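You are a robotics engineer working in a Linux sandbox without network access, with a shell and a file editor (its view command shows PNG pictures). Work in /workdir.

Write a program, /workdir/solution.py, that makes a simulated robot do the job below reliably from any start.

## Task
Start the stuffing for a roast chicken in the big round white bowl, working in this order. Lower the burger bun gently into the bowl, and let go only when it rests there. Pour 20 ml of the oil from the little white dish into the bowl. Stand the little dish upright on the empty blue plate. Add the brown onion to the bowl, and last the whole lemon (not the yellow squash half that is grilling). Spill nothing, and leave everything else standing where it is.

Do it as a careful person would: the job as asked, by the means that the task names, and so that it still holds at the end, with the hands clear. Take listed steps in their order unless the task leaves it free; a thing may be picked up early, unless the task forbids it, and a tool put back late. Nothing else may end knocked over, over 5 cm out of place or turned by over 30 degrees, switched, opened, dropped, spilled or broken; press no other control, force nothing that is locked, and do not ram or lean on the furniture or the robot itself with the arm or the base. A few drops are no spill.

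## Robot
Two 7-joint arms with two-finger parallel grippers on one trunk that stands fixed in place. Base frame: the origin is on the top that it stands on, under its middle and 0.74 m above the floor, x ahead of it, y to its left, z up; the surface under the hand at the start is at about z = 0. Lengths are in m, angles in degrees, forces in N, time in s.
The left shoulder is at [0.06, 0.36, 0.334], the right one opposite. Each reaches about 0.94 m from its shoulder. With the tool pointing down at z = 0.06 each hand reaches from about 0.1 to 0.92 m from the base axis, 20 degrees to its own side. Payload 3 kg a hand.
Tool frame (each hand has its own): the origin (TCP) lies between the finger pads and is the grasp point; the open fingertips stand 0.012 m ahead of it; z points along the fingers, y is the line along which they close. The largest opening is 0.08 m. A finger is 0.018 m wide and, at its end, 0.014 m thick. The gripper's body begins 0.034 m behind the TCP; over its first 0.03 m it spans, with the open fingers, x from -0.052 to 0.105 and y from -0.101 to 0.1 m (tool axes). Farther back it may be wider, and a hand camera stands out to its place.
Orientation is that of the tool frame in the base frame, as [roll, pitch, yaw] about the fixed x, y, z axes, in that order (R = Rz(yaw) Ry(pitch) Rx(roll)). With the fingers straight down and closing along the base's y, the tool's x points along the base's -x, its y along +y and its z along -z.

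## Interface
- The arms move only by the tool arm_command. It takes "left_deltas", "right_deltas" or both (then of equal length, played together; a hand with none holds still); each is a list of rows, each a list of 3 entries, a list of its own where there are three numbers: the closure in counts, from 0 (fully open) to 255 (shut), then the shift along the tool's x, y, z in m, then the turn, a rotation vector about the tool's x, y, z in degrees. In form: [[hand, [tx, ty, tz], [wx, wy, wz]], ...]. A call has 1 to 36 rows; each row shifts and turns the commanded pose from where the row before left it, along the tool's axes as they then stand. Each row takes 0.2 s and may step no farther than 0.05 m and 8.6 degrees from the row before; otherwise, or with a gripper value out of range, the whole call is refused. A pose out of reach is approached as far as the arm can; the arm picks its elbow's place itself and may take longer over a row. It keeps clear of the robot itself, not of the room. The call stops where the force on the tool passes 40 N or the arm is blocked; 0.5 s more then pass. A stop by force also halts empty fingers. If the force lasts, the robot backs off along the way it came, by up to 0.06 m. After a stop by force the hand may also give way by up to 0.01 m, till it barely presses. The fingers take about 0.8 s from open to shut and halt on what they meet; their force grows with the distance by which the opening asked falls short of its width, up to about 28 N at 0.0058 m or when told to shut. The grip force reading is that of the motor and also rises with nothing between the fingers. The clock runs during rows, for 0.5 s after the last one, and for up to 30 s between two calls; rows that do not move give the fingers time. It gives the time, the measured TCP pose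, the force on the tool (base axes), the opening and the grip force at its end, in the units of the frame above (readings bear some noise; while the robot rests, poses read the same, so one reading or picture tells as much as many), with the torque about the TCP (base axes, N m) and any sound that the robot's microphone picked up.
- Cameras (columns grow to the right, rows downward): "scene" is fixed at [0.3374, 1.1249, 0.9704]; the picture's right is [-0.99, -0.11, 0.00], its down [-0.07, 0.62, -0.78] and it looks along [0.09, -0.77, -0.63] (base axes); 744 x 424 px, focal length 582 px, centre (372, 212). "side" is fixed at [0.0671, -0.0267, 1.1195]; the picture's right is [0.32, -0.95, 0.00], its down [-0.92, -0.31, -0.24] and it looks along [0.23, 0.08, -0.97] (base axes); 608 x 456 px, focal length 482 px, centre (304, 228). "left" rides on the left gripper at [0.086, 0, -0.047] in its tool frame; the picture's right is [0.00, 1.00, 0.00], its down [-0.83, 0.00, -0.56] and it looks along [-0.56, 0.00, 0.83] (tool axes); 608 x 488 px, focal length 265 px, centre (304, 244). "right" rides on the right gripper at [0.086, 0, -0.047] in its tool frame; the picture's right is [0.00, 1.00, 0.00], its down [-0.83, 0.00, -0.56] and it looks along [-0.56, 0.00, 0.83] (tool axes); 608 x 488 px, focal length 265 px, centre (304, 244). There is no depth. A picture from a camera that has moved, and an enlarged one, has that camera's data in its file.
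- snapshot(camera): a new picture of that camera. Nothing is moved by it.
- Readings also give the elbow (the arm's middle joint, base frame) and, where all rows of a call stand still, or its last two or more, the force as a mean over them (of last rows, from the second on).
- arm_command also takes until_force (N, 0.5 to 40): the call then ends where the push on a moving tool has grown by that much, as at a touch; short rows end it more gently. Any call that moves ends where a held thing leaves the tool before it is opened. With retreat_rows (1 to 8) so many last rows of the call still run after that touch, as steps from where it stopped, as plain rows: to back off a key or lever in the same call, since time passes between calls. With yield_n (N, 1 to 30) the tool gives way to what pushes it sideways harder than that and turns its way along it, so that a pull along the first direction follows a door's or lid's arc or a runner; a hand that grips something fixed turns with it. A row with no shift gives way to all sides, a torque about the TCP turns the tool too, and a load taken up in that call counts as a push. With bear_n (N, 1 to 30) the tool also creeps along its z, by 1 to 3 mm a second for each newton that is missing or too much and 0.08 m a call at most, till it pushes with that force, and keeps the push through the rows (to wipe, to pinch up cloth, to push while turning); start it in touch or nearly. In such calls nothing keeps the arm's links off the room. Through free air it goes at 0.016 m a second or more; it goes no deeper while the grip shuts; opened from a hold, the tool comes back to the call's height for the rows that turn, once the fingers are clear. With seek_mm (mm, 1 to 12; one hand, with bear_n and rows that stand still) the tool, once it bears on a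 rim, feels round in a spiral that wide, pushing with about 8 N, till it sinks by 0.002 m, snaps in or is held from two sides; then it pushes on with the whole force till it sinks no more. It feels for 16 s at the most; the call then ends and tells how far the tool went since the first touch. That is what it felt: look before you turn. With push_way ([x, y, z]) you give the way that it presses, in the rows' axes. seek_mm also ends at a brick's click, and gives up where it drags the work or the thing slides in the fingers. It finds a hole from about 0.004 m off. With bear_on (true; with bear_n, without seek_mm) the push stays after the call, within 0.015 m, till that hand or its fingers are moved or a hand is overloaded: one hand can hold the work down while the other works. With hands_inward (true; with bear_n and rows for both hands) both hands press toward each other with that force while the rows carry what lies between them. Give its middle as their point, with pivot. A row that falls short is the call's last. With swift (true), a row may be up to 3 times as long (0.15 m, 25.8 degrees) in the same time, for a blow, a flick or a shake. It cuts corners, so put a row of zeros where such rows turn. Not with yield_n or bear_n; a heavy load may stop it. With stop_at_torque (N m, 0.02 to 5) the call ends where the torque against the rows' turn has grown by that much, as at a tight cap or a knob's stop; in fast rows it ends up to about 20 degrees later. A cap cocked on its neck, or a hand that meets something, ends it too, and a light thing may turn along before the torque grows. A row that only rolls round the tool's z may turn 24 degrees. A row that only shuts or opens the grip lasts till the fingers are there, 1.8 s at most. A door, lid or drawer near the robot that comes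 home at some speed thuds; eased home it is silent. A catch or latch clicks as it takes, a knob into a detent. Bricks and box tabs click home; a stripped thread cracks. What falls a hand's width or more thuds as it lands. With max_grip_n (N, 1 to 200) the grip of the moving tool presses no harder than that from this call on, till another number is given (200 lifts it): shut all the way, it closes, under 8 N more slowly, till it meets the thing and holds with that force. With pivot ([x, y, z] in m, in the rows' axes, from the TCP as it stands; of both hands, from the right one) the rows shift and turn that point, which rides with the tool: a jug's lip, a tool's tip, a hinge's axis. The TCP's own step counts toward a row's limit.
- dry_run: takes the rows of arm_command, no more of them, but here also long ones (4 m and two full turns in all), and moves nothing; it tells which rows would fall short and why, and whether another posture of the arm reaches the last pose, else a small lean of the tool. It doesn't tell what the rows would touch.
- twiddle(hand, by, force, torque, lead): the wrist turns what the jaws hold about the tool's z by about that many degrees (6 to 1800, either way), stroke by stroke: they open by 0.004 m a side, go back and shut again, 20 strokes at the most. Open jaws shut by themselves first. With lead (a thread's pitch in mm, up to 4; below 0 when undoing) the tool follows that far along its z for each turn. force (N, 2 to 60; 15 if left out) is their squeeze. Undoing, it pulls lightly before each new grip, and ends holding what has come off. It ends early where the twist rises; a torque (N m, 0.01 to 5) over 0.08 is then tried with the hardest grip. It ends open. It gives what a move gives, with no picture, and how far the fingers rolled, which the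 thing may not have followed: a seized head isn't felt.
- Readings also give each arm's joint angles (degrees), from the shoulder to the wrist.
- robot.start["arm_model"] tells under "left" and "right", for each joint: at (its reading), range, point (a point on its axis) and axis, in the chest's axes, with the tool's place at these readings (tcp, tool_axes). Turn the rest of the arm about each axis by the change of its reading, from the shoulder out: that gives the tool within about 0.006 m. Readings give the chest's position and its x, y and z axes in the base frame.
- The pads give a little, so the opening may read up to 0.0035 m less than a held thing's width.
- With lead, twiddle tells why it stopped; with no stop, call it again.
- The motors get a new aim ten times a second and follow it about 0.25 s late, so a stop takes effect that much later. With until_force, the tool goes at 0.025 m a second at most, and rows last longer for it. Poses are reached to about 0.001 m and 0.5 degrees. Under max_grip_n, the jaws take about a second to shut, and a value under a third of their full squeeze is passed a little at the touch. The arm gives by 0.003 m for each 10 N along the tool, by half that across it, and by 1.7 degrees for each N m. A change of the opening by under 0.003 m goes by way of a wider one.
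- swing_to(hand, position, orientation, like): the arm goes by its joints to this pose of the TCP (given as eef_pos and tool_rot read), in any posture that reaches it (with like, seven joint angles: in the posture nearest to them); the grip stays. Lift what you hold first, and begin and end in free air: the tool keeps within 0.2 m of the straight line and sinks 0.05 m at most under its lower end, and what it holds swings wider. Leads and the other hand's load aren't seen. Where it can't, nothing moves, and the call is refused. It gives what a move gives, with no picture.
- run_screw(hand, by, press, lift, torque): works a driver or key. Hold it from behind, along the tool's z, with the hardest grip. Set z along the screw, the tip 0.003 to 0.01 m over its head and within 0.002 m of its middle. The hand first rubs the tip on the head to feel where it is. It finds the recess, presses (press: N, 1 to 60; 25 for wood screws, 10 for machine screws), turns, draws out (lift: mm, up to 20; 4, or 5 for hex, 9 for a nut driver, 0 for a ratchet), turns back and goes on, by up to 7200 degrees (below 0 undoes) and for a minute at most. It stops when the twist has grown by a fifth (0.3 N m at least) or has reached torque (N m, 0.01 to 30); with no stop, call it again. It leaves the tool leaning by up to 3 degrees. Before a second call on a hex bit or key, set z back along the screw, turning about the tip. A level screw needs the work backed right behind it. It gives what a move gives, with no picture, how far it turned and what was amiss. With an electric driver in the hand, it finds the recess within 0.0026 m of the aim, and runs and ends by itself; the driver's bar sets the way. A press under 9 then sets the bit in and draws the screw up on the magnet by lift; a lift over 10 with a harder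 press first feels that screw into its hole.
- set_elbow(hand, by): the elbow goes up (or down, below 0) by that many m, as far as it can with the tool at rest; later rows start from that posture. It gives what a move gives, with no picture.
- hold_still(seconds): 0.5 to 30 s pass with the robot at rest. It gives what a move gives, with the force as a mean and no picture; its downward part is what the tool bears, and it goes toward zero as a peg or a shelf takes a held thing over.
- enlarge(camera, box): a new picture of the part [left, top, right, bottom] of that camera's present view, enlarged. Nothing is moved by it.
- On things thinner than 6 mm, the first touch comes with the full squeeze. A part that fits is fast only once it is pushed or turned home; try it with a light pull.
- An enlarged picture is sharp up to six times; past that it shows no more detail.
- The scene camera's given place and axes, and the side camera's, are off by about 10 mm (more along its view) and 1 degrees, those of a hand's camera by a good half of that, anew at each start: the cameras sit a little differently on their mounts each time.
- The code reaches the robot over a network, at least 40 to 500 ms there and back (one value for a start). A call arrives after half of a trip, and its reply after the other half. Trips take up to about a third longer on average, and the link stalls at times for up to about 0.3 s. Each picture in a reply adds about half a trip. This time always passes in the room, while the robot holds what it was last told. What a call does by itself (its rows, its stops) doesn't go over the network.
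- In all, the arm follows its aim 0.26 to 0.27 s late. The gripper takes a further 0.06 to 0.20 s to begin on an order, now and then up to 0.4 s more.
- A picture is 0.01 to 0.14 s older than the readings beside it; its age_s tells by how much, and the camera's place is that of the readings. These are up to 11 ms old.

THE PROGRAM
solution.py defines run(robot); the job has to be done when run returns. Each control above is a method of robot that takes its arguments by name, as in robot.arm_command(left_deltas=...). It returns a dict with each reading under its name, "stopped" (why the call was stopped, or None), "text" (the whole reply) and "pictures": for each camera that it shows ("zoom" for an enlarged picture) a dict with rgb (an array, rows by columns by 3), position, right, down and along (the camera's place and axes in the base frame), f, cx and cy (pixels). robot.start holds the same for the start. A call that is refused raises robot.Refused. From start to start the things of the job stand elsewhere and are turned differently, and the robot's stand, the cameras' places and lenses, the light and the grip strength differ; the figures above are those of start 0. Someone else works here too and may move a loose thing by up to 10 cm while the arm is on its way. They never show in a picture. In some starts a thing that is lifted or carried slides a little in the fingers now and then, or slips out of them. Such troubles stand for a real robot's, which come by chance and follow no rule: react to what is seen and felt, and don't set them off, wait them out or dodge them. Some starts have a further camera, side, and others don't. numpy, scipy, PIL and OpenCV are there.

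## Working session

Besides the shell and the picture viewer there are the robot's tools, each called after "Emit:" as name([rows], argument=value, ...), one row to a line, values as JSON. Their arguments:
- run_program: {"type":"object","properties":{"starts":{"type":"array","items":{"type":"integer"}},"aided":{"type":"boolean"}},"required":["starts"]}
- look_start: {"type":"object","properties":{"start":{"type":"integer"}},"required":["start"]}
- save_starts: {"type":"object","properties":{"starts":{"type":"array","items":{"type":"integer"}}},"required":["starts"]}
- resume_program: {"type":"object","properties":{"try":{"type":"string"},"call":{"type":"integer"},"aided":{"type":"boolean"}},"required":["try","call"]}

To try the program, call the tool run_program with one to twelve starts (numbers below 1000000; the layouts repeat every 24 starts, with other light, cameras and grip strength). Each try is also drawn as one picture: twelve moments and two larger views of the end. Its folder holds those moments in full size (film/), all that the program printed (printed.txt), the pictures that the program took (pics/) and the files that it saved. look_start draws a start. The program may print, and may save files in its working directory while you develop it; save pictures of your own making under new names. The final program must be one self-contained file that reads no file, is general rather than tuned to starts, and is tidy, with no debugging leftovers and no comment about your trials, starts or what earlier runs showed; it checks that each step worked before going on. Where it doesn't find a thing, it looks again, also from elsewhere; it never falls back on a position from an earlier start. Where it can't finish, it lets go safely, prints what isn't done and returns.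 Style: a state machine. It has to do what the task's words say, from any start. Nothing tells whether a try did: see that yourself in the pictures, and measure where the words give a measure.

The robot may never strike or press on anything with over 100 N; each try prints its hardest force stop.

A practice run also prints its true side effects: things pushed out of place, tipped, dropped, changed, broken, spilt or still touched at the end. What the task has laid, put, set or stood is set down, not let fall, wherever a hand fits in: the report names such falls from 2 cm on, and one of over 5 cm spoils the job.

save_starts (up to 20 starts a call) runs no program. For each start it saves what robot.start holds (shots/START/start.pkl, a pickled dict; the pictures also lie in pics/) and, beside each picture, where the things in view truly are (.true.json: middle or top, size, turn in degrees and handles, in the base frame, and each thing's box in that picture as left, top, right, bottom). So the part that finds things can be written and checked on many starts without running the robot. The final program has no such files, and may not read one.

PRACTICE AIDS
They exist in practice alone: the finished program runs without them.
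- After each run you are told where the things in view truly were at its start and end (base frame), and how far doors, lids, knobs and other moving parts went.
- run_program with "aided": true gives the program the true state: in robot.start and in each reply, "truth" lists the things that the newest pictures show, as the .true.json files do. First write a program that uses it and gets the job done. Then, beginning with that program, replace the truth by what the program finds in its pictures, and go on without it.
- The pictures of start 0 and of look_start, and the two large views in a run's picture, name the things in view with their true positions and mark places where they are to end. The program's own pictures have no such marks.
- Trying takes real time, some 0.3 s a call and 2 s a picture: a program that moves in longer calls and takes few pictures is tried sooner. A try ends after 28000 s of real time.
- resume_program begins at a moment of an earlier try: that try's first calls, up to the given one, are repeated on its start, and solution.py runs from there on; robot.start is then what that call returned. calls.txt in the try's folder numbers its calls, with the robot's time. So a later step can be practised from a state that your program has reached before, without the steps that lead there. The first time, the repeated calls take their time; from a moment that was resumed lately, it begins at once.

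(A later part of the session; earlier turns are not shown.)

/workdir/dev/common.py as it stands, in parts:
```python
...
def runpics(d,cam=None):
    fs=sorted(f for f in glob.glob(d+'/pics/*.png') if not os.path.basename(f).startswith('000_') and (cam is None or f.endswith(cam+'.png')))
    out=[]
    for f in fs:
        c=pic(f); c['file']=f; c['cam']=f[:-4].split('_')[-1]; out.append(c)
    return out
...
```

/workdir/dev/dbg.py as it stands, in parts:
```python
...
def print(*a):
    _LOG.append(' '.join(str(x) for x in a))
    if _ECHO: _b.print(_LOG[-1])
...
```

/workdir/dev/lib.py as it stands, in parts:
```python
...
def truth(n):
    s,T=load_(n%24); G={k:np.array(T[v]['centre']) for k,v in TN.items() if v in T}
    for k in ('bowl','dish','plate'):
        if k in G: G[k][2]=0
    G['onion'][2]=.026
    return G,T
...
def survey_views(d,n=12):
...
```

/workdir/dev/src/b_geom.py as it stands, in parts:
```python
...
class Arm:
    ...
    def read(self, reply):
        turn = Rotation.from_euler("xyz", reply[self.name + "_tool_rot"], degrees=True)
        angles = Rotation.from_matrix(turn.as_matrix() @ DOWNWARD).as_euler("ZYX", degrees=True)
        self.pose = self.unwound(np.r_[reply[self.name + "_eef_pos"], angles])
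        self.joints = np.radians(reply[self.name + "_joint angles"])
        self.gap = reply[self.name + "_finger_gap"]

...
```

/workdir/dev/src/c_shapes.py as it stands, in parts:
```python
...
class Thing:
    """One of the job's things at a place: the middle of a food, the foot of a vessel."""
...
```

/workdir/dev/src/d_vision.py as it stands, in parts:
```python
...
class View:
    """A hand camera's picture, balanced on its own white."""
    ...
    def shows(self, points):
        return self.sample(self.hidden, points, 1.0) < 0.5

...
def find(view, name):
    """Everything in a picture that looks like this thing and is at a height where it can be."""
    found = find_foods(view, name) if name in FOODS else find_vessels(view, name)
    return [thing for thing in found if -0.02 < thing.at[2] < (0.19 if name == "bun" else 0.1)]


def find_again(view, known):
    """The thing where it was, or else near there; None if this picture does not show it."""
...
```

Emit:
run_program(starts=[0,1,2,3,4,5], aided=true)

```text
start 0: the program did not end by itself; ended at 20614 s after 19425 calls; force stops 0; side effects: none; picture: runs/017_start0/film.png
truly, at the start (base frame, m): burger bun middle [0.32, 0.228, 0.138]; white vegetable bowl middle [0.619, -0.172, 0.033], turned 170.0 degrees; white oil dish middle [0.383, -0.218, 0.015], turned -55.0 degrees; blue meat plate middle [0.58, 0.21, 0.013], turned -90.0 degrees; onion middle [0.243, 0.367, 0.039], turned 179.0 degrees; lemon middle [0.235, -0.107, 0.029]; lid middle [0.65, -0.43, 0.282], turned -70.0 degrees; olive oil bottle middle [0.65, -0.43, 0.144], turned -70.0 degrees; pepper mill middle [0.67, -0.35, 0.09], turned -90.0 degrees; barbecue sauce bottle flip lid middle [0.38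, -0.44, 0.2], turned to -0.0 degrees (shut 0.0, open 150.0); yellow squash half middle [0.487, 0.48, 0.209], turned -90.0 degrees; salt shaker middle [0.58, -0.34, 0.044], turned -90.0 degrees; dial middle [0.5, -0.43, 0.048], turned to 0.0 degrees (shut 0.0, open 355.0); thick chicken breast middle [0.558, 0.585, 0.216]; short tongs middle [0.818, 0.304, 0.019], turned 175.0 degrees; barbecue sauce bottle middle [0.38, -0.44, 0.098], turned -10.0 degrees
truly, at the end (base frame, m): burger bun middle [0.59, -0.169, 0.035]; white vegetable bowl middle [0.619, -0.172, 0.033], turned 170.0 degrees; white oil dish middle [0.581, 0.213, 0.021], turned 68.0 degrees; blue meat plate middle [0.58, 0.21, 0.013], turned -90.0 degrees; onion middle [0.243, 0.367, 0.039], turned 179.0 degrees; lemon middle [0.235, -0.107, 0.029]; thick chicken breast middle [0.558, 0.585, 0.216]; yellow squash half middle [0.487, 0.48, 0.209], turned -90.0 degrees; cast iron grate middle [0.565, 0.682, 0.193], turned -85.0 degrees; drink can middle [0.32, 0.23, 0.058], turned -90.0 degrees; gas grill middle [0.565, 0.682, 0.103], turned -85.0 degrees
truly, parts that move: barbecue sauce bottle flip lid turns from 0 (shut) to 150 (open) degrees: -0 at the start, -0 to -0 on the way, -0 at the end; dial turns from 0 (shut) to 355 (open) degrees: 0 at the start, 0 to 0 on the way, 0 at the end

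start 1: the program ran to its end; ended at 393 s after 155 calls; force stops 0; side effects: none; picture: runs/017_start1/film.png
truly, at the start (base frame, m): burger bun middle [0.37, 0.178, 0.138]; white vegetable bowl middle [0.572, -0.127, 0.033], turned -1.0 degrees; white oil dish middle [0.254, -0.199, 0.015], turned -41.0 degrees; blue meat plate middle [0.63, 0.16, 0.013], turned -90.0 degrees; onion middle [0.329, 0.43, 0.039], turned -18.0 degrees; lemon middle [0.255, 0.077, 0.029]; yellow squash half middle [0.537, 0.43, 0.209], turned -90.0 degrees; thick chicken breast middle [0.608, 0.535, 0.216]; drink can middle [0.37, 0.18, 0.058], turned -90.0 degrees; lid middle [0.7, -0.48, 0.282], turned -70.0 degrees; salt shaker middle [0.63, -0.39, 0.044], turned -90.0 degrees; pepper mill middle [0.72, -0.4, 0.09], turned -90.0 degrees; barbecue sauce bottle flip lid middle [0.43, -0.49, 0.2], turned to -0.0 degrees (shut 0.0, open 150.0); olive oil bottle middle [0.7, -0.48, 0.144], turned -70.0 degrees; cast iron grate middle [0.615, 0.632, 0.193], turned -85.0 degrees; chicken strip middle [0.598, 0.658, 0.206]
truly, at the end (base frame, m): burger bun middle [0.545, -0.142, 0.034]; white vegetable bowl middle [0.572, -0.127, 0.033], turned -1.0 degrees; white oil dish middle [0.631, 0.158, 0.021], turned 9.0 degrees; blue meat plate middle [0.63, 0.16, 0.013], turned -90.0 degrees; onion middle [0.606, -0.088, 0.055], turned -25.0 degrees; lemon middle [0.62, -0.16, 0.052]; thick chicken breast middle [0.608, 0.535, 0.216]; yellow squash half middle [0.537, 0.43, 0.209], turned -90.0 degrees; barbecue sauce bottle flip lid middle [0.43, -0.49, 0.2], turned to -0.0 degrees (shut 0.0, open 150.0); chicken strip middle [0.598, 0.658, 0.206];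 cast iron grate middle [0.615, 0.632, 0.193], turned -85.0 degrees; lid middle [0.7, -0.48, 0.282], turned -70.0 degrees; flat chicken breast middle [0.616, 0.741, 0.21]; courgette piece middle [0.533, 0.811, 0.21], turned -96.0 degrees; gas grill middle [0.615, 0.632, 0.103], turned -85.0 degrees; courgette piece middle [0.589, 0.819, 0.212], turned -82.0 degrees
truly, parts that move: barbecue sauce bottle flip lid turns from 0 (shut) to 150 (open) degrees: -0 at the start, -0 to -0 on the way, -0 at the end; dial turns from 0 (shut) to 355 (open) degrees: 0 at the start, 0 to 0 on the way, 0 at the end
The job is done. setbacks 0

start 2: the program ran to its end; ended at 363 s after 169 calls; force stops 0; side effects: none; picture: runs/017_start2/film.png
truly, at the start (base frame, m): burger bun middle [0.32, 0.128, 0.138]; white vegetable bowl middle [0.626, -0.164, 0.033], turned 178.0 degrees; white oil dish middle [0.222, -0.315, 0.015], turned -29.0 degrees; blue meat plate middle [0.58, 0.11, 0.013], turned -90.0 degrees; onion middle [0.268, 0.339, 0.039], turned -70.0 degrees; lemon middle [0.401, -0.211, 0.029]; yellow squash half middle [0.487, 0.38, 0.209], turned -90.0 degrees; thick chicken breast middle [0.558, 0.485, 0.216]; lid middle [0.65, -0.53, 0.282], turned -70.0 degrees; drink can middle [0.32, 0.13, 0.058], turned -90.0 degrees; salt shaker middle [0.58, -0.44, 0.044], turned -90.0 degrees; pepper mill middle [0.67, -0.45, 0.09], turned -90.0 degrees; barbecue sauce bottle flip lid middle [0.38, -0.54, 0.2], turned to -0.0 degrees (shut 0.0, open 150.0); olive oil bottle middle [0.65, -0.53, 0.144], turned -70.0 degrees; cast iron grate middle [0.565, 0.582, 0.193], turned -85.0 degrees; dial middle [0.5, -0.53, 0.048], turned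 to 0.0 degrees (shut 0.0, open 355.0)
truly, at the end (base frame, m): burger bun middle [0.649, -0.193, 0.036]; white vegetable bowl middle [0.626, -0.164, 0.033], turned 178.0 degrees; white oil dish middle [0.579, 0.108, 0.021], turned 100.0 degrees; blue meat plate middle [0.58, 0.11, 0.013], turned -90.0 degrees; onion middle [0.594, -0.137, 0.05], turned -132.0 degrees; lemon middle [0.658, -0.114, 0.057]; thick chicken breast middle [0.558, 0.485, 0.216]; chicken strip middle [0.549, 0.608, 0.206]; lid middle [0.65, -0.53, 0.282], turned -70.0 degrees; barbecue sauce bottle flip lid middle [0.38, -0.54, 0.2], turned to -0.0 degrees (shut 0.0, open 150.0); cast iron grate middle [0.565, 0.582, 0.193], turned -85.0 degrees; yellow squash half middle [0.487, 0.38, 0.209], turned -90.0 degrees; flat chicken breast middle [0.566, 0.691, 0.21]; courgette piece middle [0.483, 0.761, 0.21], turned -96.0 degrees; courgette piece middle [0.539, 0.769, 0.212], turned -82.0 degrees; gas grill middle [0.565, 0.582, 0.103], turned -85.0 degrees
truly, parts that move: barbecue sauce bottle flip lid turns from 0 (shut) to 150 (open) degrees: -0 at the start, -0 to -0 on the way, -0 at the end; dial turns from 0 (shut) to 355 (open) degrees: 0 at the start, 0 to 0 on the way, 0 at the end
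The job is done. setbacks 1

start 3: the program did not end by itself; ended at 22694 s after 10773 calls; force stops 0; side effects: none; picture: runs/017_start3/film.png
truly, at the start (base frame, m): burger bun middle [0.32, 0.178, 0.138]; white vegetable bowl middle [0.532, -0.129, 0.033], turned 9.0 degrees; white oil dish middle [0.274, -0.183, 0.015], turned 156.0 degrees; blue meat plate middle [0.58, 0.16, 0.013], turned -90.0 degrees; onion middle [0.257, 0.411, 0.039], turned -143.0 degrees; lemon middle [0.197, -0.06, 0.029]; yellow squash half middle [0.487, 0.43, 0.209], turned -90.0 degrees; thick chicken breast middle [0.558, 0.535, 0.216]; pepper mill middle [0.67, -0.4, 0.09], turned -90.0 degrees; short tongs middle [0.818, 0.254, 0.019], turned 175.0 degrees; cast iron grate middle [0.565, 0.632, 0.193], turned -85.0 degrees; olive oil bottle middle [0.65, -0.48, 0.144], turned -70.0 degrees; salt shaker middle [0.58, -0.39, 0.044], turned -90.0 degrees
truly, at the end (base frame, m): burger bun middle [0.511, -0.146, 0.034]; white vegetable bowl middle [0.532, -0.129, 0.033], turned 9.0 degrees; white oil dish middle [0.58, 0.16, 0.021], turned 112.0 degrees; blue meat plate middle [0.58, 0.16, 0.013], turned -90.0 degrees; onion middle [0.257, 0.411, 0.039], turned -143.0 degrees; lemon middle [0.197, -0.06, 0.029]; yellow squash half middle [0.487, 0.43, 0.209], turned -90.0 degrees; drink can middle [0.32, 0.18, 0.058], turned -90.0 degrees; thick chicken breast middle [0.558, 0.535, 0.216]; cast iron grate middle [0.565, 0.632, 0.193], turned -85.0 degrees; wire grill brush middle [0.25, 0.659, 0.014], turned 86.0 degrees; gas grill middle [0.565, 0.632, 0.103], turned -85.0 degrees
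truly, parts that move: barbecue sauce bottle flip lid turns from 0 (shut) to 150 (open) degrees: -0 at the start, -0 to -0 on the way, -0 at the end; dial turns from 0 (shut) to 355 (open) degrees: 0 at the start, 0 to 0 on the way, 0 at the end

start 4: the program ran to its end; ended at 604 s after 233 calls; force stops 0; side effects: none; picture: runs/017_start4/film.png
truly, at the start (base frame, m): burger bun middle [0.37, 0.128, 0.138]; white vegetable bowl middle [0.651, -0.263, 0.033], turned 103.0 degrees; white oil dish middle [0.459, -0.219, 0.015], turned 176.0 degrees; blue meat plate middle [0.63, 0.11, 0.013], turned -90.0 degrees; onion middle [0.27, 0.253, 0.039], turned 36.0 degrees; lemon middle [0.426, -0.073, 0.029]; yellow squash half middle [0.537, 0.38, 0.209], turned -90.0 degrees; barbecue sauce bottle middle [0.43, -0.54, 0.098], turned -10.0 degrees; lid middle [0.7, -0.53, 0.282], turned -70.0 degrees; thick chicken breast middle [0.608, 0.485, 0.216]; salt shaker middle [0.63, -0.44, 0.044], turned -90.0 degrees; dial middle [0.55, -0.53, 0.048], turned to 0.0 degrees (shut 0.0, open 355.0); drink can middle [0.37, 0.13, 0.058], turned -90.0 degrees; pepper mill middle [0.72, -0.45, 0.09], turned -90.0 degrees; olive oil bottle middle [0.7, -0.53, 0.144], turned -70.0 degrees; kitchen timer middle [0.55, -0.53, 0.017], turned -90.0 degrees
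truly, at the end (base frame, m): burger bun middle [0.644, -0.229, 0.036]; white vegetable bowl middle [0.651, -0.263, 0.033], turned 103.0 degrees; white oil dish middle [0.628, 0.114, 0.021], turned -152.0 degrees; blue meat plate middle [0.63, 0.11, 0.013], turned -90.0 degrees; onion middle [0.669, -0.304, 0.049], turned 101.0 degrees; lemon middle [0.597, -0.289, 0.049]; thick chicken breast middle [0.608, 0.485, 0.216]; barbecue sauce bottle flip lid middle [0.43, -0.54, 0.2], turned to -0.0 degrees (shut 0.0, open 150.0); chicken strip middle [0.598, 0.608, 0.206]; yellow squash half middle [0.537, 0.38, 0.209], turned -90.0 degrees; cast iron grate middle [0.615, 0.582, 0.193], turned -85.0 degrees; lid middle [0.7, -0.53, 0.282], turned -70.0 degrees; flat chicken breast middle [0.616, 0.691, 0.21]; courgette piece middle [0.533, 0.761, 0.21], turned -96.0 degrees; courgette piece middle [0.589, 0.769, 0.212], turned -82.0 degrees; gas grill middle [0.615, 0.582, 0.103], turned -85.0 degrees
truly, parts that move: dial turns from 0 (shut) to 355 (open) degrees: 0 at the start, 0 to 0 on the way, 0 at the end; barbecue sauce bottle flip lid turns from 0 (shut) to 150 (open) degrees: -0 at the start, -0 to -0 on the way, -0 at the end
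The job is done. setbacks 2

start 5: the program ran to its end; ended at 346 s after 153 calls; force stops 0; side effects: none; picture: runs/017_start5/film.png
truly, at the start (base frame, m): burger bun middle [0.37, 0.128, 0.138]; white vegetable bowl middle [0.645, -0.255, 0.033], turned 93.0 degrees; white oil dish middle [0.327, -0.384, 0.015], turned -37.0 degrees; blue meat plate middle [0.63, 0.11, 0.013], turned -90.0 degrees; onion middle [0.282, 0.34, 0.039], turned 11.0 degrees; lemon middle [0.356, -0.136, 0.029]; lid middle [0.7, -0.53, 0.282], turned -70.0 degrees; barbecue sauce bottle flip lid middle [0.43, -0.54, 0.2], turned to -0.0 degrees (shut 0.0, open 150.0); yellow squash half middle [0.537, 0.38, 0.209], turned -90.0 degrees; salt shaker middle [0.63, -0.44, 0.044], turned -90.0 degrees; thick chicken breast middle [0.608, 0.485, 0.216]; pepper mill middle [0.72, -0.45, 0.09], turned -90.0 degrees; olive oil bottle middle [0.7, -0.53, 0.144], turned -70.0 degrees; barbecue sauce bottle middle [0.43, -0.54, 0.098], turned -10.0 degrees; dial middle [0.55, -0.53, 0.048], turned to 0.0 degrees (shut 0.0, open 355.0); kitchen timer middle [0.55, -0.53, 0.017], turned -90.0 degrees
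truly, at the end (base frame, m): burger bun middle [0.624, -0.279, 0.034]; white vegetable bowl middle [0.645, -0.255, 0.033], turned 93.0 degrees; white oil dish middle [0.629, 0.107, 0.021], turned -143.0 degrees; blue meat plate middle [0.63, 0.11, 0.013], turned -90.0 degrees; onion middle [0.663, -0.214, 0.051], turned -4.0 degrees; lemon middle [0.696, -0.272, 0.055]; thick chicken breast middle [0.608, 0.485, 0.216]; barbecue sauce bottle flip lid middle [0.43, -0.54, 0.2], turned to -0.0 degrees (shut 0.0, open 150.0); chicken strip middle [0.598, 0.608, 0.206]; yellow squash half middle [0.537, 0.38, 0.209], turned -90.0 degrees; cast iron grate middle [0.615, 0.582, 0.193], turned -85.0 degrees; lid middle [0.7, -0.53, 0.282], turned -70.0 degrees; flat chicken breast middle [0.616, 0.691, 0.21]; courgette piece middle [0.533, 0.761, 0.21], turned -96.0 degrees; courgette piece middle [0.589, 0.769, 0.212], turned -82.0 degrees; gas grill middle [0.615, 0.582, 0.103], turned -85.0 degrees
truly, parts that move: barbecue sauce bottle flip lid turns from 0 (shut) to 150 (open) degrees: -0 at the start, -0 to -0 on the way, -0 at the end; dial turns from 0 (shut) to 355 (open) degrees: 0 at the start, 0 to 0 on the way, 0 at the end
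The job is done. setbacks 0
```

```bash
cd /workdir; ls runs/017_start0 runs/017_start3; ls runs/017_start0/pics | wc -l; du -sh runs/017_start0 runs/017_start3; df -h . | tail -1; sed -n '130,175p' runs/017_start0/calls.txt | tr '\n' ';'; echo; sed -n '130,175p' runs/017_start3/calls.txt | tr '\n' ';'
```

```text
runs/017_start0:
calls.txt
film
film.png
pics
printed.txt
solution.py

runs/017_start3:
calls.txt
film
film.png
pics
printed.txt
solution.py
4158
706M	runs/017_start0
936M	runs/017_start3
/dev/vda        252G  3.9G   78G   5% /
130 253.1 s snapshot;131 260.9 s arm_command;132 263.8 s swing_to;133 264.9 s hold_still;134 265.1 s snapshot;135 268.3 s dry_run;136 268.5 s dry_run;137 268.6 s dry_run;138 268.8 s dry_run;139 268.9 s dry_run;140 269.1 s dry_run;141 269.2 s dry_run;142 269.4 s dry_run;143 269.5 s dry_run;144 269.7 s dry_run;145 269.8 s dry_run;146 269.9 s dry_run;147 275.0 s arm_command;148 276.1 s hold_still;149 276.2 s snapshot;150 285.3 s arm_command;151 288.2 s swing_to;152 289.3 s hold_still;153 289.4 s snapshot;154 292.8 s dry_run;155 292.9 s dry_run;156 293.1 s dry_run;157 293.2 s dry_run;158 293.3 s dry_run;159 293.5 s dry_run;160 293.6 s dry_run;161 293.8 s dry_run;162 293.9 s dry_run;163 294.0 s dry_run;164 294.2 s dry_run;165 294.3 s dry_run;166 299.4 s arm_command;167 300.5 s hold_still;168 300.6 s snapshot;169 307.0 s arm_command;170 309.9 s swing_to;171 311.0 s hold_still;172 311.1 s snapshot;173 314.2 s dry_run;174 314.3 s dry_run;175 314.5 s dry_run;
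130 269.8 s hold_still;131 269.9 s snapshot;132 273.5 s dry_run;133 278.0 s arm_command;134 279.1 s hold_still;135 279.2 s snapshot;136 287.1 s arm_command;137 289.2 s swing_to;138 290.3 s hold_still;139 290.4 s snapshot;140 293.0 s dry_run;141 297.6 s arm_command;142 298.7 s hold_still;143 298.8 s snapshot;144 307.8 s arm_command;145 309.9 s swing_to;146 311.0 s hold_still;147 311.0 s snapshot;148 314.0 s dry_run;149 318.6 s arm_command;150 319.7 s hold_still;151 319.8 s snapshot;152 327.6 s arm_command;153 329.7 s swing_to;154 330.8 s hold_still;155 330.8 s snapshot;156 334.3 s dry_run;157 338.9 s arm_command;158 339.9 s hold_still;159 340.0 s snapshot;160 347.6 s arm_command;161 349.7 s swing_to;162 350.8 s hold_still;163 350.8 s snapshot;164 352.6 s dry_run;165 357.1 s arm_command;166 358.2 s hold_still;167 358.3 s snapshot;168 366.2 s arm_command;169 368.3 s swing_to;170 369.4 s hold_still;171 369.6 s snapshot;172 373.0 s dry_run;173 377.5 s arm_command;174 378.6 s hold_still;175 378.7 s snapshot;
```

```bash
cd /workdir
for n in 0 3; do ls runs/017_start$n/pics/*.png | sort -t/ -k4 -n | awk 'NR>80' | sed 's/.png$//' | while read f; do rm -f $f.png $f.json $f.true.json; done; ls runs/017_start$n/pics | grep png | sort -n | sed -n '26,44p' | tr '\n' ' '; echo; done; du -sh runs/017_start0
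python3 - <<'E'
exec(open('/workdir/dev/lib.py').read())
ims=[]
for n in (0,3):
    d=f'runs/017_start{n}'; V,E,things,S=survey_views(d); G,T=truth(n); print(n,G['onion'],things['onion'].at,len(S['onion']))
    P=runpics(d)[24:36]
    for p in P:
        v=View(p,E[p['cam']],.08)
        if not v.shows(G['onion'][None])[0]: continue
        t=find_again(v,Thing('onion',G['onion'])); f=find(v,'onion')
        print(p['file'][-14:],v.tcp.round(2),t and (_ for _ in ()) and ((t.at-G['onion'])*1000).round(),t and t.quality,[((x.at-G['onion'])*1000).round().tolist() for x in f])
    ims+=[p['rgb'] for p in P[-2:]]
save_('dev/v.png',tile_(ims,2,.8))
E
```

```text
091_right.png 094_right.png 106_right.png 109_right.png 120_right.png 134_right.png 139_right.png 155_right.png 159_right.png 175_right.png 180_right.png 196_right.png 200_right.png 216_right.png 220_right.png 236_right.png 241_right.png 256_right.png 261_right.png 
090_left.png 093_left.png 105_left.png 108_left.png 109_right.png 114_left.png 118_left.png 121_left.png 122_right.png 127_left.png 131_left.png 135_left.png 136_right.png 147_right.png 152_right.png 156_right.png 161_right.png 166_right.png 170_right.png 
34M	runs/017_start0
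0 [0.243 0.367 0.026] [0.2438 0.3662 0.0266] 3
/120_right.png [0.35 0.19 0.46] [ -3.   8. -19.] 1.0 [[-3.0, 8.0, -19.0]]
/134_right.png [0.28 0.35 0.15] [-2.  1. -1.] 1.0 [[-2.0, 1.0, -1.0]]
/139_right.png [0.35 0.19 0.46] [ -3.   8. -20.] 1.0 [[-3.0, 8.0, -20.0]]
/155_right.png [0.28 0.35 0.15] [-2.  1. -1.] 1.0 [[-2.0, 1.0, -1.0]]
/159_right.png [0.35 0.19 0.46] [ -3.   8. -18.] 1.0 [[-3.0, 8.0, -19.0]]
/175_right.png [0.28 0.35 0.15] [-2.  1. -1.] 1.0 [[-2.0, 1.0, -1.0]]
/180_right.png [0.35 0.19 0.46] [ -3.   8. -19.] 1.0 [[-3.0, 8.0, -19.0]]
/196_right.png [0.28 0.35 0.15] [-2.  1. -1.] 1.0 [[-2.0, 1.0, -1.0]]
/200_right.png [0.35 0.19 0.46] [ -3.   8. -19.] 1.0 [[-3.0, 8.0, -19.0]]
/216_right.png [0.28 0.35 0.15] [-2.  1. -1.] 1.0 [[-2.0, 1.0, -1.0]]
/220_right.png [0.35 0.19 0.46] [ -3.   8. -18.] 1.0 [[-3.0, 8.0, -18.0]]
3 [0.257 0.411 0.026] [0.257  0.4104 0.0273] 4
/147_right.png [0.35 0.19 0.46] [ -3.   9. -15.] 1.0 [[-3.0, 9.0, -15.0]]
/152_right.png [0.28 0.38 0.15] [-2.  1.  0.] 1.0 [[-2.0, 1.0, 0.0]]
```

View /workdir/dev/v.png

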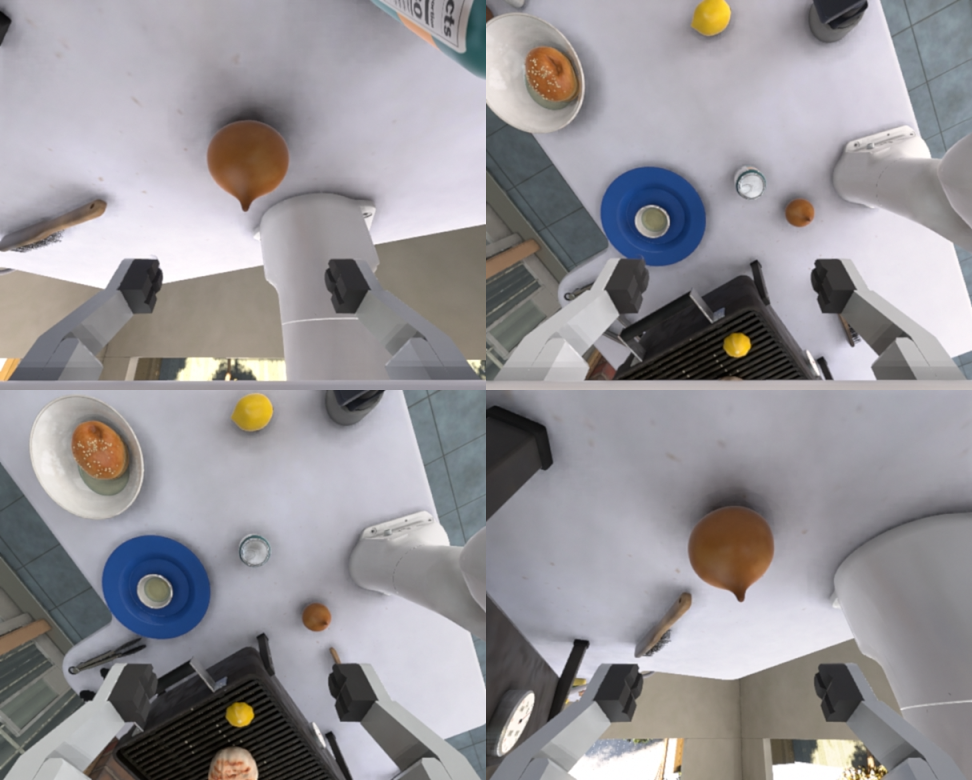

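```bash
cd /workdir && for n in 1 2 4 5; do echo "### $n"; grep -E 'MOVED|NOT SEEN|TRUTH|^[a-z_]+: |DRY|SOUND|plan|seek' runs/017_start$n/log.txt | cut -c1-230; done
```

```text
### 1
   plan left best 0.04 took 0.04 end (370,138,142) (0,0,78)
   plan left best 0.04 took 0.04 end (521,-155,71) (-60,0,30)
      TRUTH bun (542,-142,44)->(546,-139,44)  
      TRUTH bun (546,-139,44)->(549,-137,44)  
      TRUTH bun (549,-137,44)->(547,-142,35)  
   plan left best 0.31 took 0.31 end (218,-177,32) (-120,0,16)
      TRUTH dish (254,-199,15)->(252,-197,15)  
   plan left best 0.04 took 0.04 end (532,-134,145) (-70,0,-15)
   plan left best 0.01 took 0.01 end (592,147,41) (-70,0,16)
   plan right best 0.55 took 0.55 end (326,426,44) (60,-20,0)
   plan right best 0.12 took 0.12 end (610,-93,68) (60,0,0)
      TRUTH onion (613,-91,60)->(611,-91,57) tilt 22 
      TRUTH onion (611,-91,57)->(608,-89,57) tilt 23 
   plan right best 0.26 took 0.26 end (255,76,31) (98,0,0)
   plan right best 0.05 took 0.05 end (620,-167,67) (120,20,0)
      TRUTH lemon (620,-168,67)->(620,-160,53)  
      TRUTH onion (608,-89,57)->(606,-88,55) tilt 23 
   look lemon #153 at(621,-160,52) q0.94 err(1,0,0) MOVED(1,7,-16)
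### 2
   plan right best 0.05 took 0.05 end (345,97,142) (40,0,78)
   plan right best 0.02 took 0.02 end (661,-208,71) (40,0,30)
      TRUTH bun (648,-187,44)->(645,-184,44)  
      TRUTH bun (645,-184,44)->(643,-181,46)  
      TRUTH bun (643,-181,46)->(647,-190,36)  
   plan left best 0.70 took 0.70 end (214,-273,32) (-170,0,16)
   DRY: left hand would fall short: row 1 (row 1: the arm would meet the other arm; short by 0.011 m and 0.0 degrees; another posture of the arm reaches the last pose)
   DRY: left hand would fall short: row 1 (row 1: the arm would meet the other arm; short by 0.011 m and 0.0 degrees; another posture of the arm reaches the last pose)
   DRY: left hand would fall short: row 1 (row 1: the arm would meet the other arm; short by 0.011 m and 0.0 degrees; another posture of the arm reaches the last pose)
   DRY: left hand would fall short: row 1 (row 1: the arm would meet the other arm; short by 0.011 m and 0.0 degrees; another posture of the arm reaches the last pose)
   DRY: left hand would fall short: row 1 (row 1: the arm would meet the other arm; short by 0.011 m and 0.0 degrees; another posture of the arm reaches the last pose)
   DRY: left hand would fall short: row 1 (row 1: the arm would meet the other arm; short by 0.011 m and 0.0 degrees; another posture of the arm reaches the last pose)
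   DRY: left hand would fall short: row 1 (row 1: the arm would meet the other arm; short by 0.011 m and 0.0 degrees; another posture of the arm reaches the last pose)
   DRY: left hand would fall short: row 1 (row 1: the arm would meet the other arm; short by 0.011 m and 0.0 degrees; another posture of the arm reaches the last pose)
   DRY: left hand would fall short: row 1 (row 1: the arm would meet the other arm; short by 0.011 m and 0.0 degrees; another posture of the arm reaches the last pose)
   DRY: left hand would fall short: row 1 (row 1: the arm would meet the other arm; short by 0.011 m and 0.0 degrees; another posture of the arm reaches the last pose)
   DRY: left hand would fall short: row 1 (row 1: the arm would meet the other arm; short by 0.011 m and 0.0 degrees; another posture of the arm reaches the last pose)
   DRY: left hand would fall short: row 1 (row 1: the arm would meet the other arm; short by 0.011 m and 0.0 degrees; another posture of the arm reaches the last pose)
pour: no way there is clear and in reach
   plan left best 0.45 took 0.45 end (549,-192,145) (-40,0,-15)
   plan left best 0.00 took 0.00 end (553,77,40) (-40,0,16)
   plan right best 0.13 took 0.13 end (267,340,46) (40,0,0)
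   plan right best 0.19 took 0.19 end (585,-131,63) (-20,0,0)
      TRUTH onion (585,-129,66)->(593,-136,53) tilt 9 
   look onion #138 at(592,-137,43) q0.81 err(-2,-1,4) MOVED(8,-7,-13)
   plan right best 0.32 took 0.32 end (399,-211,31) (56,0,0)
   plan right best 0.04 took 0.04 end (655,-108,66) (60,-20,0)
      TRUTH bun (647,-190,36)->(649,-193,36)  
      TRUTH onion (593,-136,53)->(594,-137,50) tilt 14 
      TRUTH lemon (657,-108,68)->(658,-114,58)  
### 4
   plan right best 0.11 took 0.11 end (400,103,143) (50,0,78)
   plan right best 0.07 took 0.07 end (639,-205,71) (190,0,30)
      TRUTH bun (645,-231,45)->(646,-235,45)  
      TRUTH bun (646,-235,45)->(644,-230,37)  
   plan right best 0.33 took 0.33 end (422,-197,32) (60,0,-16)
      TRUTH dish (459,-219,15)->(457,-216,15)  
   plan right best 0.04 took 0.04 end (645,-224,146) (10,0,15)
   plan right best 0.05 took 0.05 end (588,111,42) (90,0,-16)
   plan right best 0.29 took 0.29 end (269,254,47) (80,0,0)
pick: stopped in row 7 (right hand): the held thing left the tool; the commanded pose is now the measured one
      TRUTH onion (265,254,39)->(260,250,38) tilt 15 
   look onion #136 at(259,256,11) q1.00 err(-1,6,-14) MOVED(-2,2,-14)
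   plan right best 0.15 took 0.15 end (259,256,45) (90,0,0)
      TRUTH onion (260,250,38)->(256,251,38) tilt 19 
pick: stopped in row 5 (right hand): the held thing left the tool; the commanded pose is now the measured one
      TRUTH onion (256,251,38)->(259,252,38) tilt 15 
   plan right best 0.17 took 0.17 end (260,254,46) (90,0,0)
   plan right best 0.32 took 0.32 end (669,-302,59) (140,20,0)
      TRUTH onion (676,-308,59)->(672,-304,51) tilt 16 
      TRUTH onion (672,-304,51)->(669,-304,49) tilt 21 
   plan right best 0.31 took 0.31 end (425,-73,31) (39,0,0)
   plan right best 0.17 took 0.17 end (586,-263,70) (-20,0,0)
      TRUTH lemon (586,-263,74)->(591,-270,62)  
      TRUTH lemon (591,-270,62)->(597,-289,49)  
   look lemon #231 at(594,-289,46) q0.75 err(-3,0,-3) MOVED(9,-26,-29)
### 5
   plan right best 0.06 took 0.06 end (395,97,143) (40,0,78)
   plan right best 0.05 took 0.05 end (606,-298,71) (-40,0,30)
      TRUTH bun (625,-281,44)->(630,-275,43)  
      TRUTH bun (630,-275,43)->(626,-278,35)  
   plan right best 0.52 took 0.52 end (362,-404,32) (60,0,16)
   plan right best 0.06 took 0.06 end (621,-285,145) (-40,0,-15)
   plan right best 0.00 took 0.00 end (603,78,41) (-40,0,16)
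      TRUTH dish (631,109,22)->(629,107,21)  
   plan right best 0.09 took 0.09 end (280,341,46) (50,0,0)
   plan right best 0.15 took 0.15 end (671,-209,63) (40,0,0)
   plan right best 0.34 took 0.34 end (354,-136,32) (-21,0,0)
   plan right best 0.07 took 0.07 end (694,-273,67) (-40,20,0)
      TRUTH onion (670,-211,61)->(666,-213,55) tilt 10 
      TRUTH onion (666,-213,55)->(664,-214,51) tilt 16 
      TRUTH lemon (692,-273,64)->(696,-272,55)  
   look lemon #151 at(695,-271,54) q1.00 err(-1,1,-1) MOVED(3,2,-12)
```

```bash
cd /workdir && grep -n -A14 -E "plan right best 0.(29|15|17) took .* end \(2[56]" runs/017_start4/log.txt | cut -c1-190 | grep -v -E 'hold r.*gap (79|80)' | head -60; echo; grep -h -E 'truth (onion|lemon)' runs/017_start[1245]/log.txt | awk '{print $2,$NF}' | tr '\n' ' '; echo; grep -h -E 'truth (bun|dish)' runs/017_start[1245]/log.txt | awk '{print $2,$NF}' | sed 's/inhand//' | tr '\n' ' '; grep -B8 -m1 DRY runs/017_start2/log.txt | cut -c1-150
```

```text
105:   plan right best 0.29 took 0.29 end (269,254,47) (80,0,0)
106-    #98 263s arm_ r (270,253,156) gap 79.8/0.0 F[0.0, 0.1, 0.4] J(67,29,4,105,-3,46,-7)  
108-   look onion #100 at(269,254,28) q1.00 err(-1,1,2) 
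109-    #101 268s arm_ r (270,254,101) gap 79.8/0.0 F[-0.7, -0.4, 0.8] J(64,35,7,105,-6,40,-5)  
111-   look onion #103 at(269,254,28) q1.00 err(-1,1,2) 
112-    #104 274s arm_ r (269,253,47) gap 79.8/0.1 F[0.0, -0.4, -0.1] J(65,41,7,103,-7,36,-4)  
113-    #105 275s arm_ r (269,253,49) gap 68.0/15.0 F[0.32, -0.35, 1.55] J(65,41,7,104,-7,36,-4)  
114-    #106 278s hold r (269,253,49) gap 68.0/14.7 F[0.7, -0.76, 3.56] J(65,41,7,104,-7,36,-4)  
115-    #107 280s arm_ r (268,254,75) gap 42.4/0.0 F[-0.4, 0.3, 0.9] J(65,38,7,104,-7,38,-4) STOP stopped in row 7 (right hand): the held thing left the tool; the commanded pose is now the m
116-      truth onion (270,253,39)->(261,252,38) tilt 13 inhand(3,7,37)
117-pick: stopped in row 7 (right hand): the held thing left the tool; the commanded pose is now the measured one
118-== recover #107 t=280 todo=['onion']
119-    #108 281s hold r (269,255,80) gap 20.4/8.6 F[-0.44, 0.49, 8.24] J(64,38,7,104,-7,39,-4)  
--
140:   plan right best 0.15 took 0.15 end (259,256,45) (90,0,0)
141-    #138 368s arm_ r (258,255,155) gap 79.7/0.2 F[0.0, 1.0, -0.4] J(60,30,14,105,-9,46,-12)  
143-   look onion #140 at(259,258,12) q1.00 err(-1,8,-13) 
144-    #141 373s arm_ r (260,259,101) gap 79.7/0.0 F[0.7, -0.1, 0.3] J(58,36,15,104,-13,41,-10)  
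146-   look onion #143 at(259,259,12) q1.00 err(-1,9,-13) 
147-    #144 379s arm_ r (259,259,46) gap 79.7/0.1 F[0.4, 0.4, 0.0] J(59,42,13,102,-15,37,-8)  
148-    #145 380s arm_ r (259,260,47) gap 71.7/14.5 F[-0.13, 0.0, 0.5] J(59,42,14,102,-15,37,-8)  
149-      TRUTH onion (260,250,38)->(256,251,38) tilt 19 
150-    #146 383s hold r (259,260,47) gap 71.7/13.9 F[0.03, -0.04, 1.01] J(59,42,14,102,-15,37,-8)  
151-    #147 385s arm_ r (258,260,64) gap 50.3/3.0 F[-2.2, 0.8, 4.7] J(59,40,14,103,-14,39,-8) STOP stopped in row 5 (right hand): the held thing left the tool; the commanded pose is now the
152-pick: stopped in row 5 (right hand): the held thing left the tool; the commanded pose is now the measured one
153-== recover #147 t=385 todo=['onion']
154-    #148 386s hold r (258,262,70) gap 37.4/13.9 F[-2.23, 0.2, 15.36] J(59,40,14,102,-14,39,-8)  
--
174:   plan right best 0.17 took 0.17 end (260,254,46) (90,0,0)
175-    #178 472s arm_ r (260,253,155) gap 80.0/0.0 F[1.0, -1.2, -0.1] J(59,30,14,105,-10,46,-12)  
177-   look onion #180 at(260,255,27) q1.00 err(1,3,2) 
178-    #181 477s arm_ r (260,254,101) gap 80.0/0.1 F[0.4, 0.6, 0.0] J(60,35,13,105,-12,41,-11)  
180-   look onion #183 at(259,255,27) q1.00 err(0,3,2) 
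181-    #184 483s arm_ r (260,256,45) gap 80.0/0.0 F[0.4, 0.3, -0.1] J(62,42,11,103,-12,36,-10)  
182-    #185 485s arm_ r (260,256,46) gap 71.4/12.6 F[0.22, 0.02, 0.37] J(62,42,11,103,-12,36,-10)  
183-    #186 487s hold r (260,256,46) gap 71.4/12.8 F[0.63, 0.24, 1.63] J(62,42,11,103,-12,36,-10)  
184-    #187 491s arm_ r (260,256,126) gap 70.1/13.5 F[-0.1, -1.2, -1.5] J(60,33,13,105,-10,43,-12)  
185-      truth onion (259,252,38)->(260,252,117) tilt 12 inhand(4,0,9)
186-== add #187 t=491 todo=['onion']
187-   plan right best 0.32 took 0.32 end (669,-302,59) (140,20,0)
188-    #189 502s arm_ r (597,-142,237) gap 70.1/12.8 F[0.2, 0.0, -1.7] J(24,11,1,121,-20,47,-89)  

onion inhand(-3,-1,8) onion inhand(-2,-1,8) onion inhand(-2,-1,8) onion inhand(-3,0,8) onion inhand(-3,-1,9) onion inhand(-2,-1,8) lemon inhand(-1,0,3) lemon inhand(-1,-1,4) lemon inhand(0,0,4) lemon inhand(-1,0,3) lemon inhand(0,0,4) onion inhand(1,0,8) onion inhand(0,1,9) onion inhand(0,1,10) onion inhand(1,1,10) onion inhand(0,1,10) lemon inhand(0,-1,3) lemon inhand(0,0,3) lemon inhand(0,0,3) lemon inhand(0,-1,3) lemon inhand(-1,-1,3) onion inhand(3,7,37) onion inhand(2,4,41) onion inhand(4,0,9) onion inhand(4,0,9) onion inhand(4,0,9) onion inhand(4,0,10) onion inhand(4,0,10) onion inhand(4,0,9) lemon inhand(-2,-1,2) lemon inhand(-2,0,2) lemon inhand(-3,0,2) lemon inhand(-2,0,2) lemon inhand(-2,0,3) onion inhand(2,-1,6) onion inhand(1,-1,6) onion inhand(1,0,6) onion inhand(1,-1,7) onion inhand(1,-1,6) onion inhand(1,0,6) lemon inhand(0,0,3) lemon inhand(-1,0,4) lemon inhand(0,0,4) lemon inhand(-1,0,4) lemon inhand(0,0,4) 
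bun (2,-6,41) bun (3,-6,42) bun (2,-6,42) bun (2,-6,42) bun (2,11,38) dish (0,35,27) dish (0,34,28) dish (0,34,28) dish (0,34,28) dish (0,34,27) dish (0,35,28) dish (-1,35,28) dish (-1,34,28) dish (-1,34,28) dish (0,34,27) dish (0,34,28) bun (-1,-6,40) bun (-2,-6,41) bun (-2,-6,41) bun (-1,-5,41) bun (-2,9,37) dish (0,35,27) dish (0,34,26) dish (0,34,26) dish (-1,35,26) dish (0,35,26) dish (0,34,26) dish (0,34,27) dish (0,34,26) dish (0,34,27) dish (0,34,27) dish (0,34,26) bun (0,-6,40) bun (0,-6,41) bun (-1,-6,42) bun (0,-5,41) bun (-1,10,37) dish (0,-35,28) dish (0,-34,28) dish (0,-34,28) dish (0,-35,28) dish (0,-35,28) dish (0,-34,28) dish (0,-34,28) dish (0,-35,28) dish (0,-34,28) dish (1,-35,28) dish (0,-34,28) bun (-2,-5,41) bun (-3,-5,41) bun (-2,-5,41) bun (-2,-4,42) bun (-2,11,37) dish (0,34,27) dish (0,35,28) dish (0,34,27) dish (0,34,27) dish (1,34,27) dish (0,35,28) dish (0,34,28) dish (0,35,28) dish (1,34,27) dish (1,34,27) dish (0,34,27)     #63 143s hold l (212,-264,66) gap 24.4/0.1 F[-0.11, 0.17, 0.2] J(64,36,10,117,-17,12,-82)  
   look dish #64 at(221,-315,0) q0.93 err(-1,0,0) 
    #65 146s arm_ l (214,-273,31) gap 24.4/0.1 F[0.0, -0.6, 1.1] J(66,42,9,113,-18,10,-81)  
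    #66 147s arm_ l (214,-273,31) gap 4.6/20.5 F[0.22, -0.06, 0.08] J(66,42,8,113,-18,10,-81)  
    #67 150s hold l (214,-273,31) gap 4.5/19.7 F[0.31, 0.21, 0.14] J(66,42,8,113,-18,10,-81)  
    #68 153s arm_ l (213,-274,112) gap 4.5/20.1 F[0.0, 0.1, -1.5] J(64,31,12,116,-14,18,-84)  
      truth dish (222,-315,15)->(220,-314,96)  inhand(0,35,27)
== pour #68 t=153 todo=['oil']
   DRY: left hand would fall short: row 1 (row 1: the arm would meet the other arm; short by 0.011 m and 0.0 degrees; another posture of the arm reach
```

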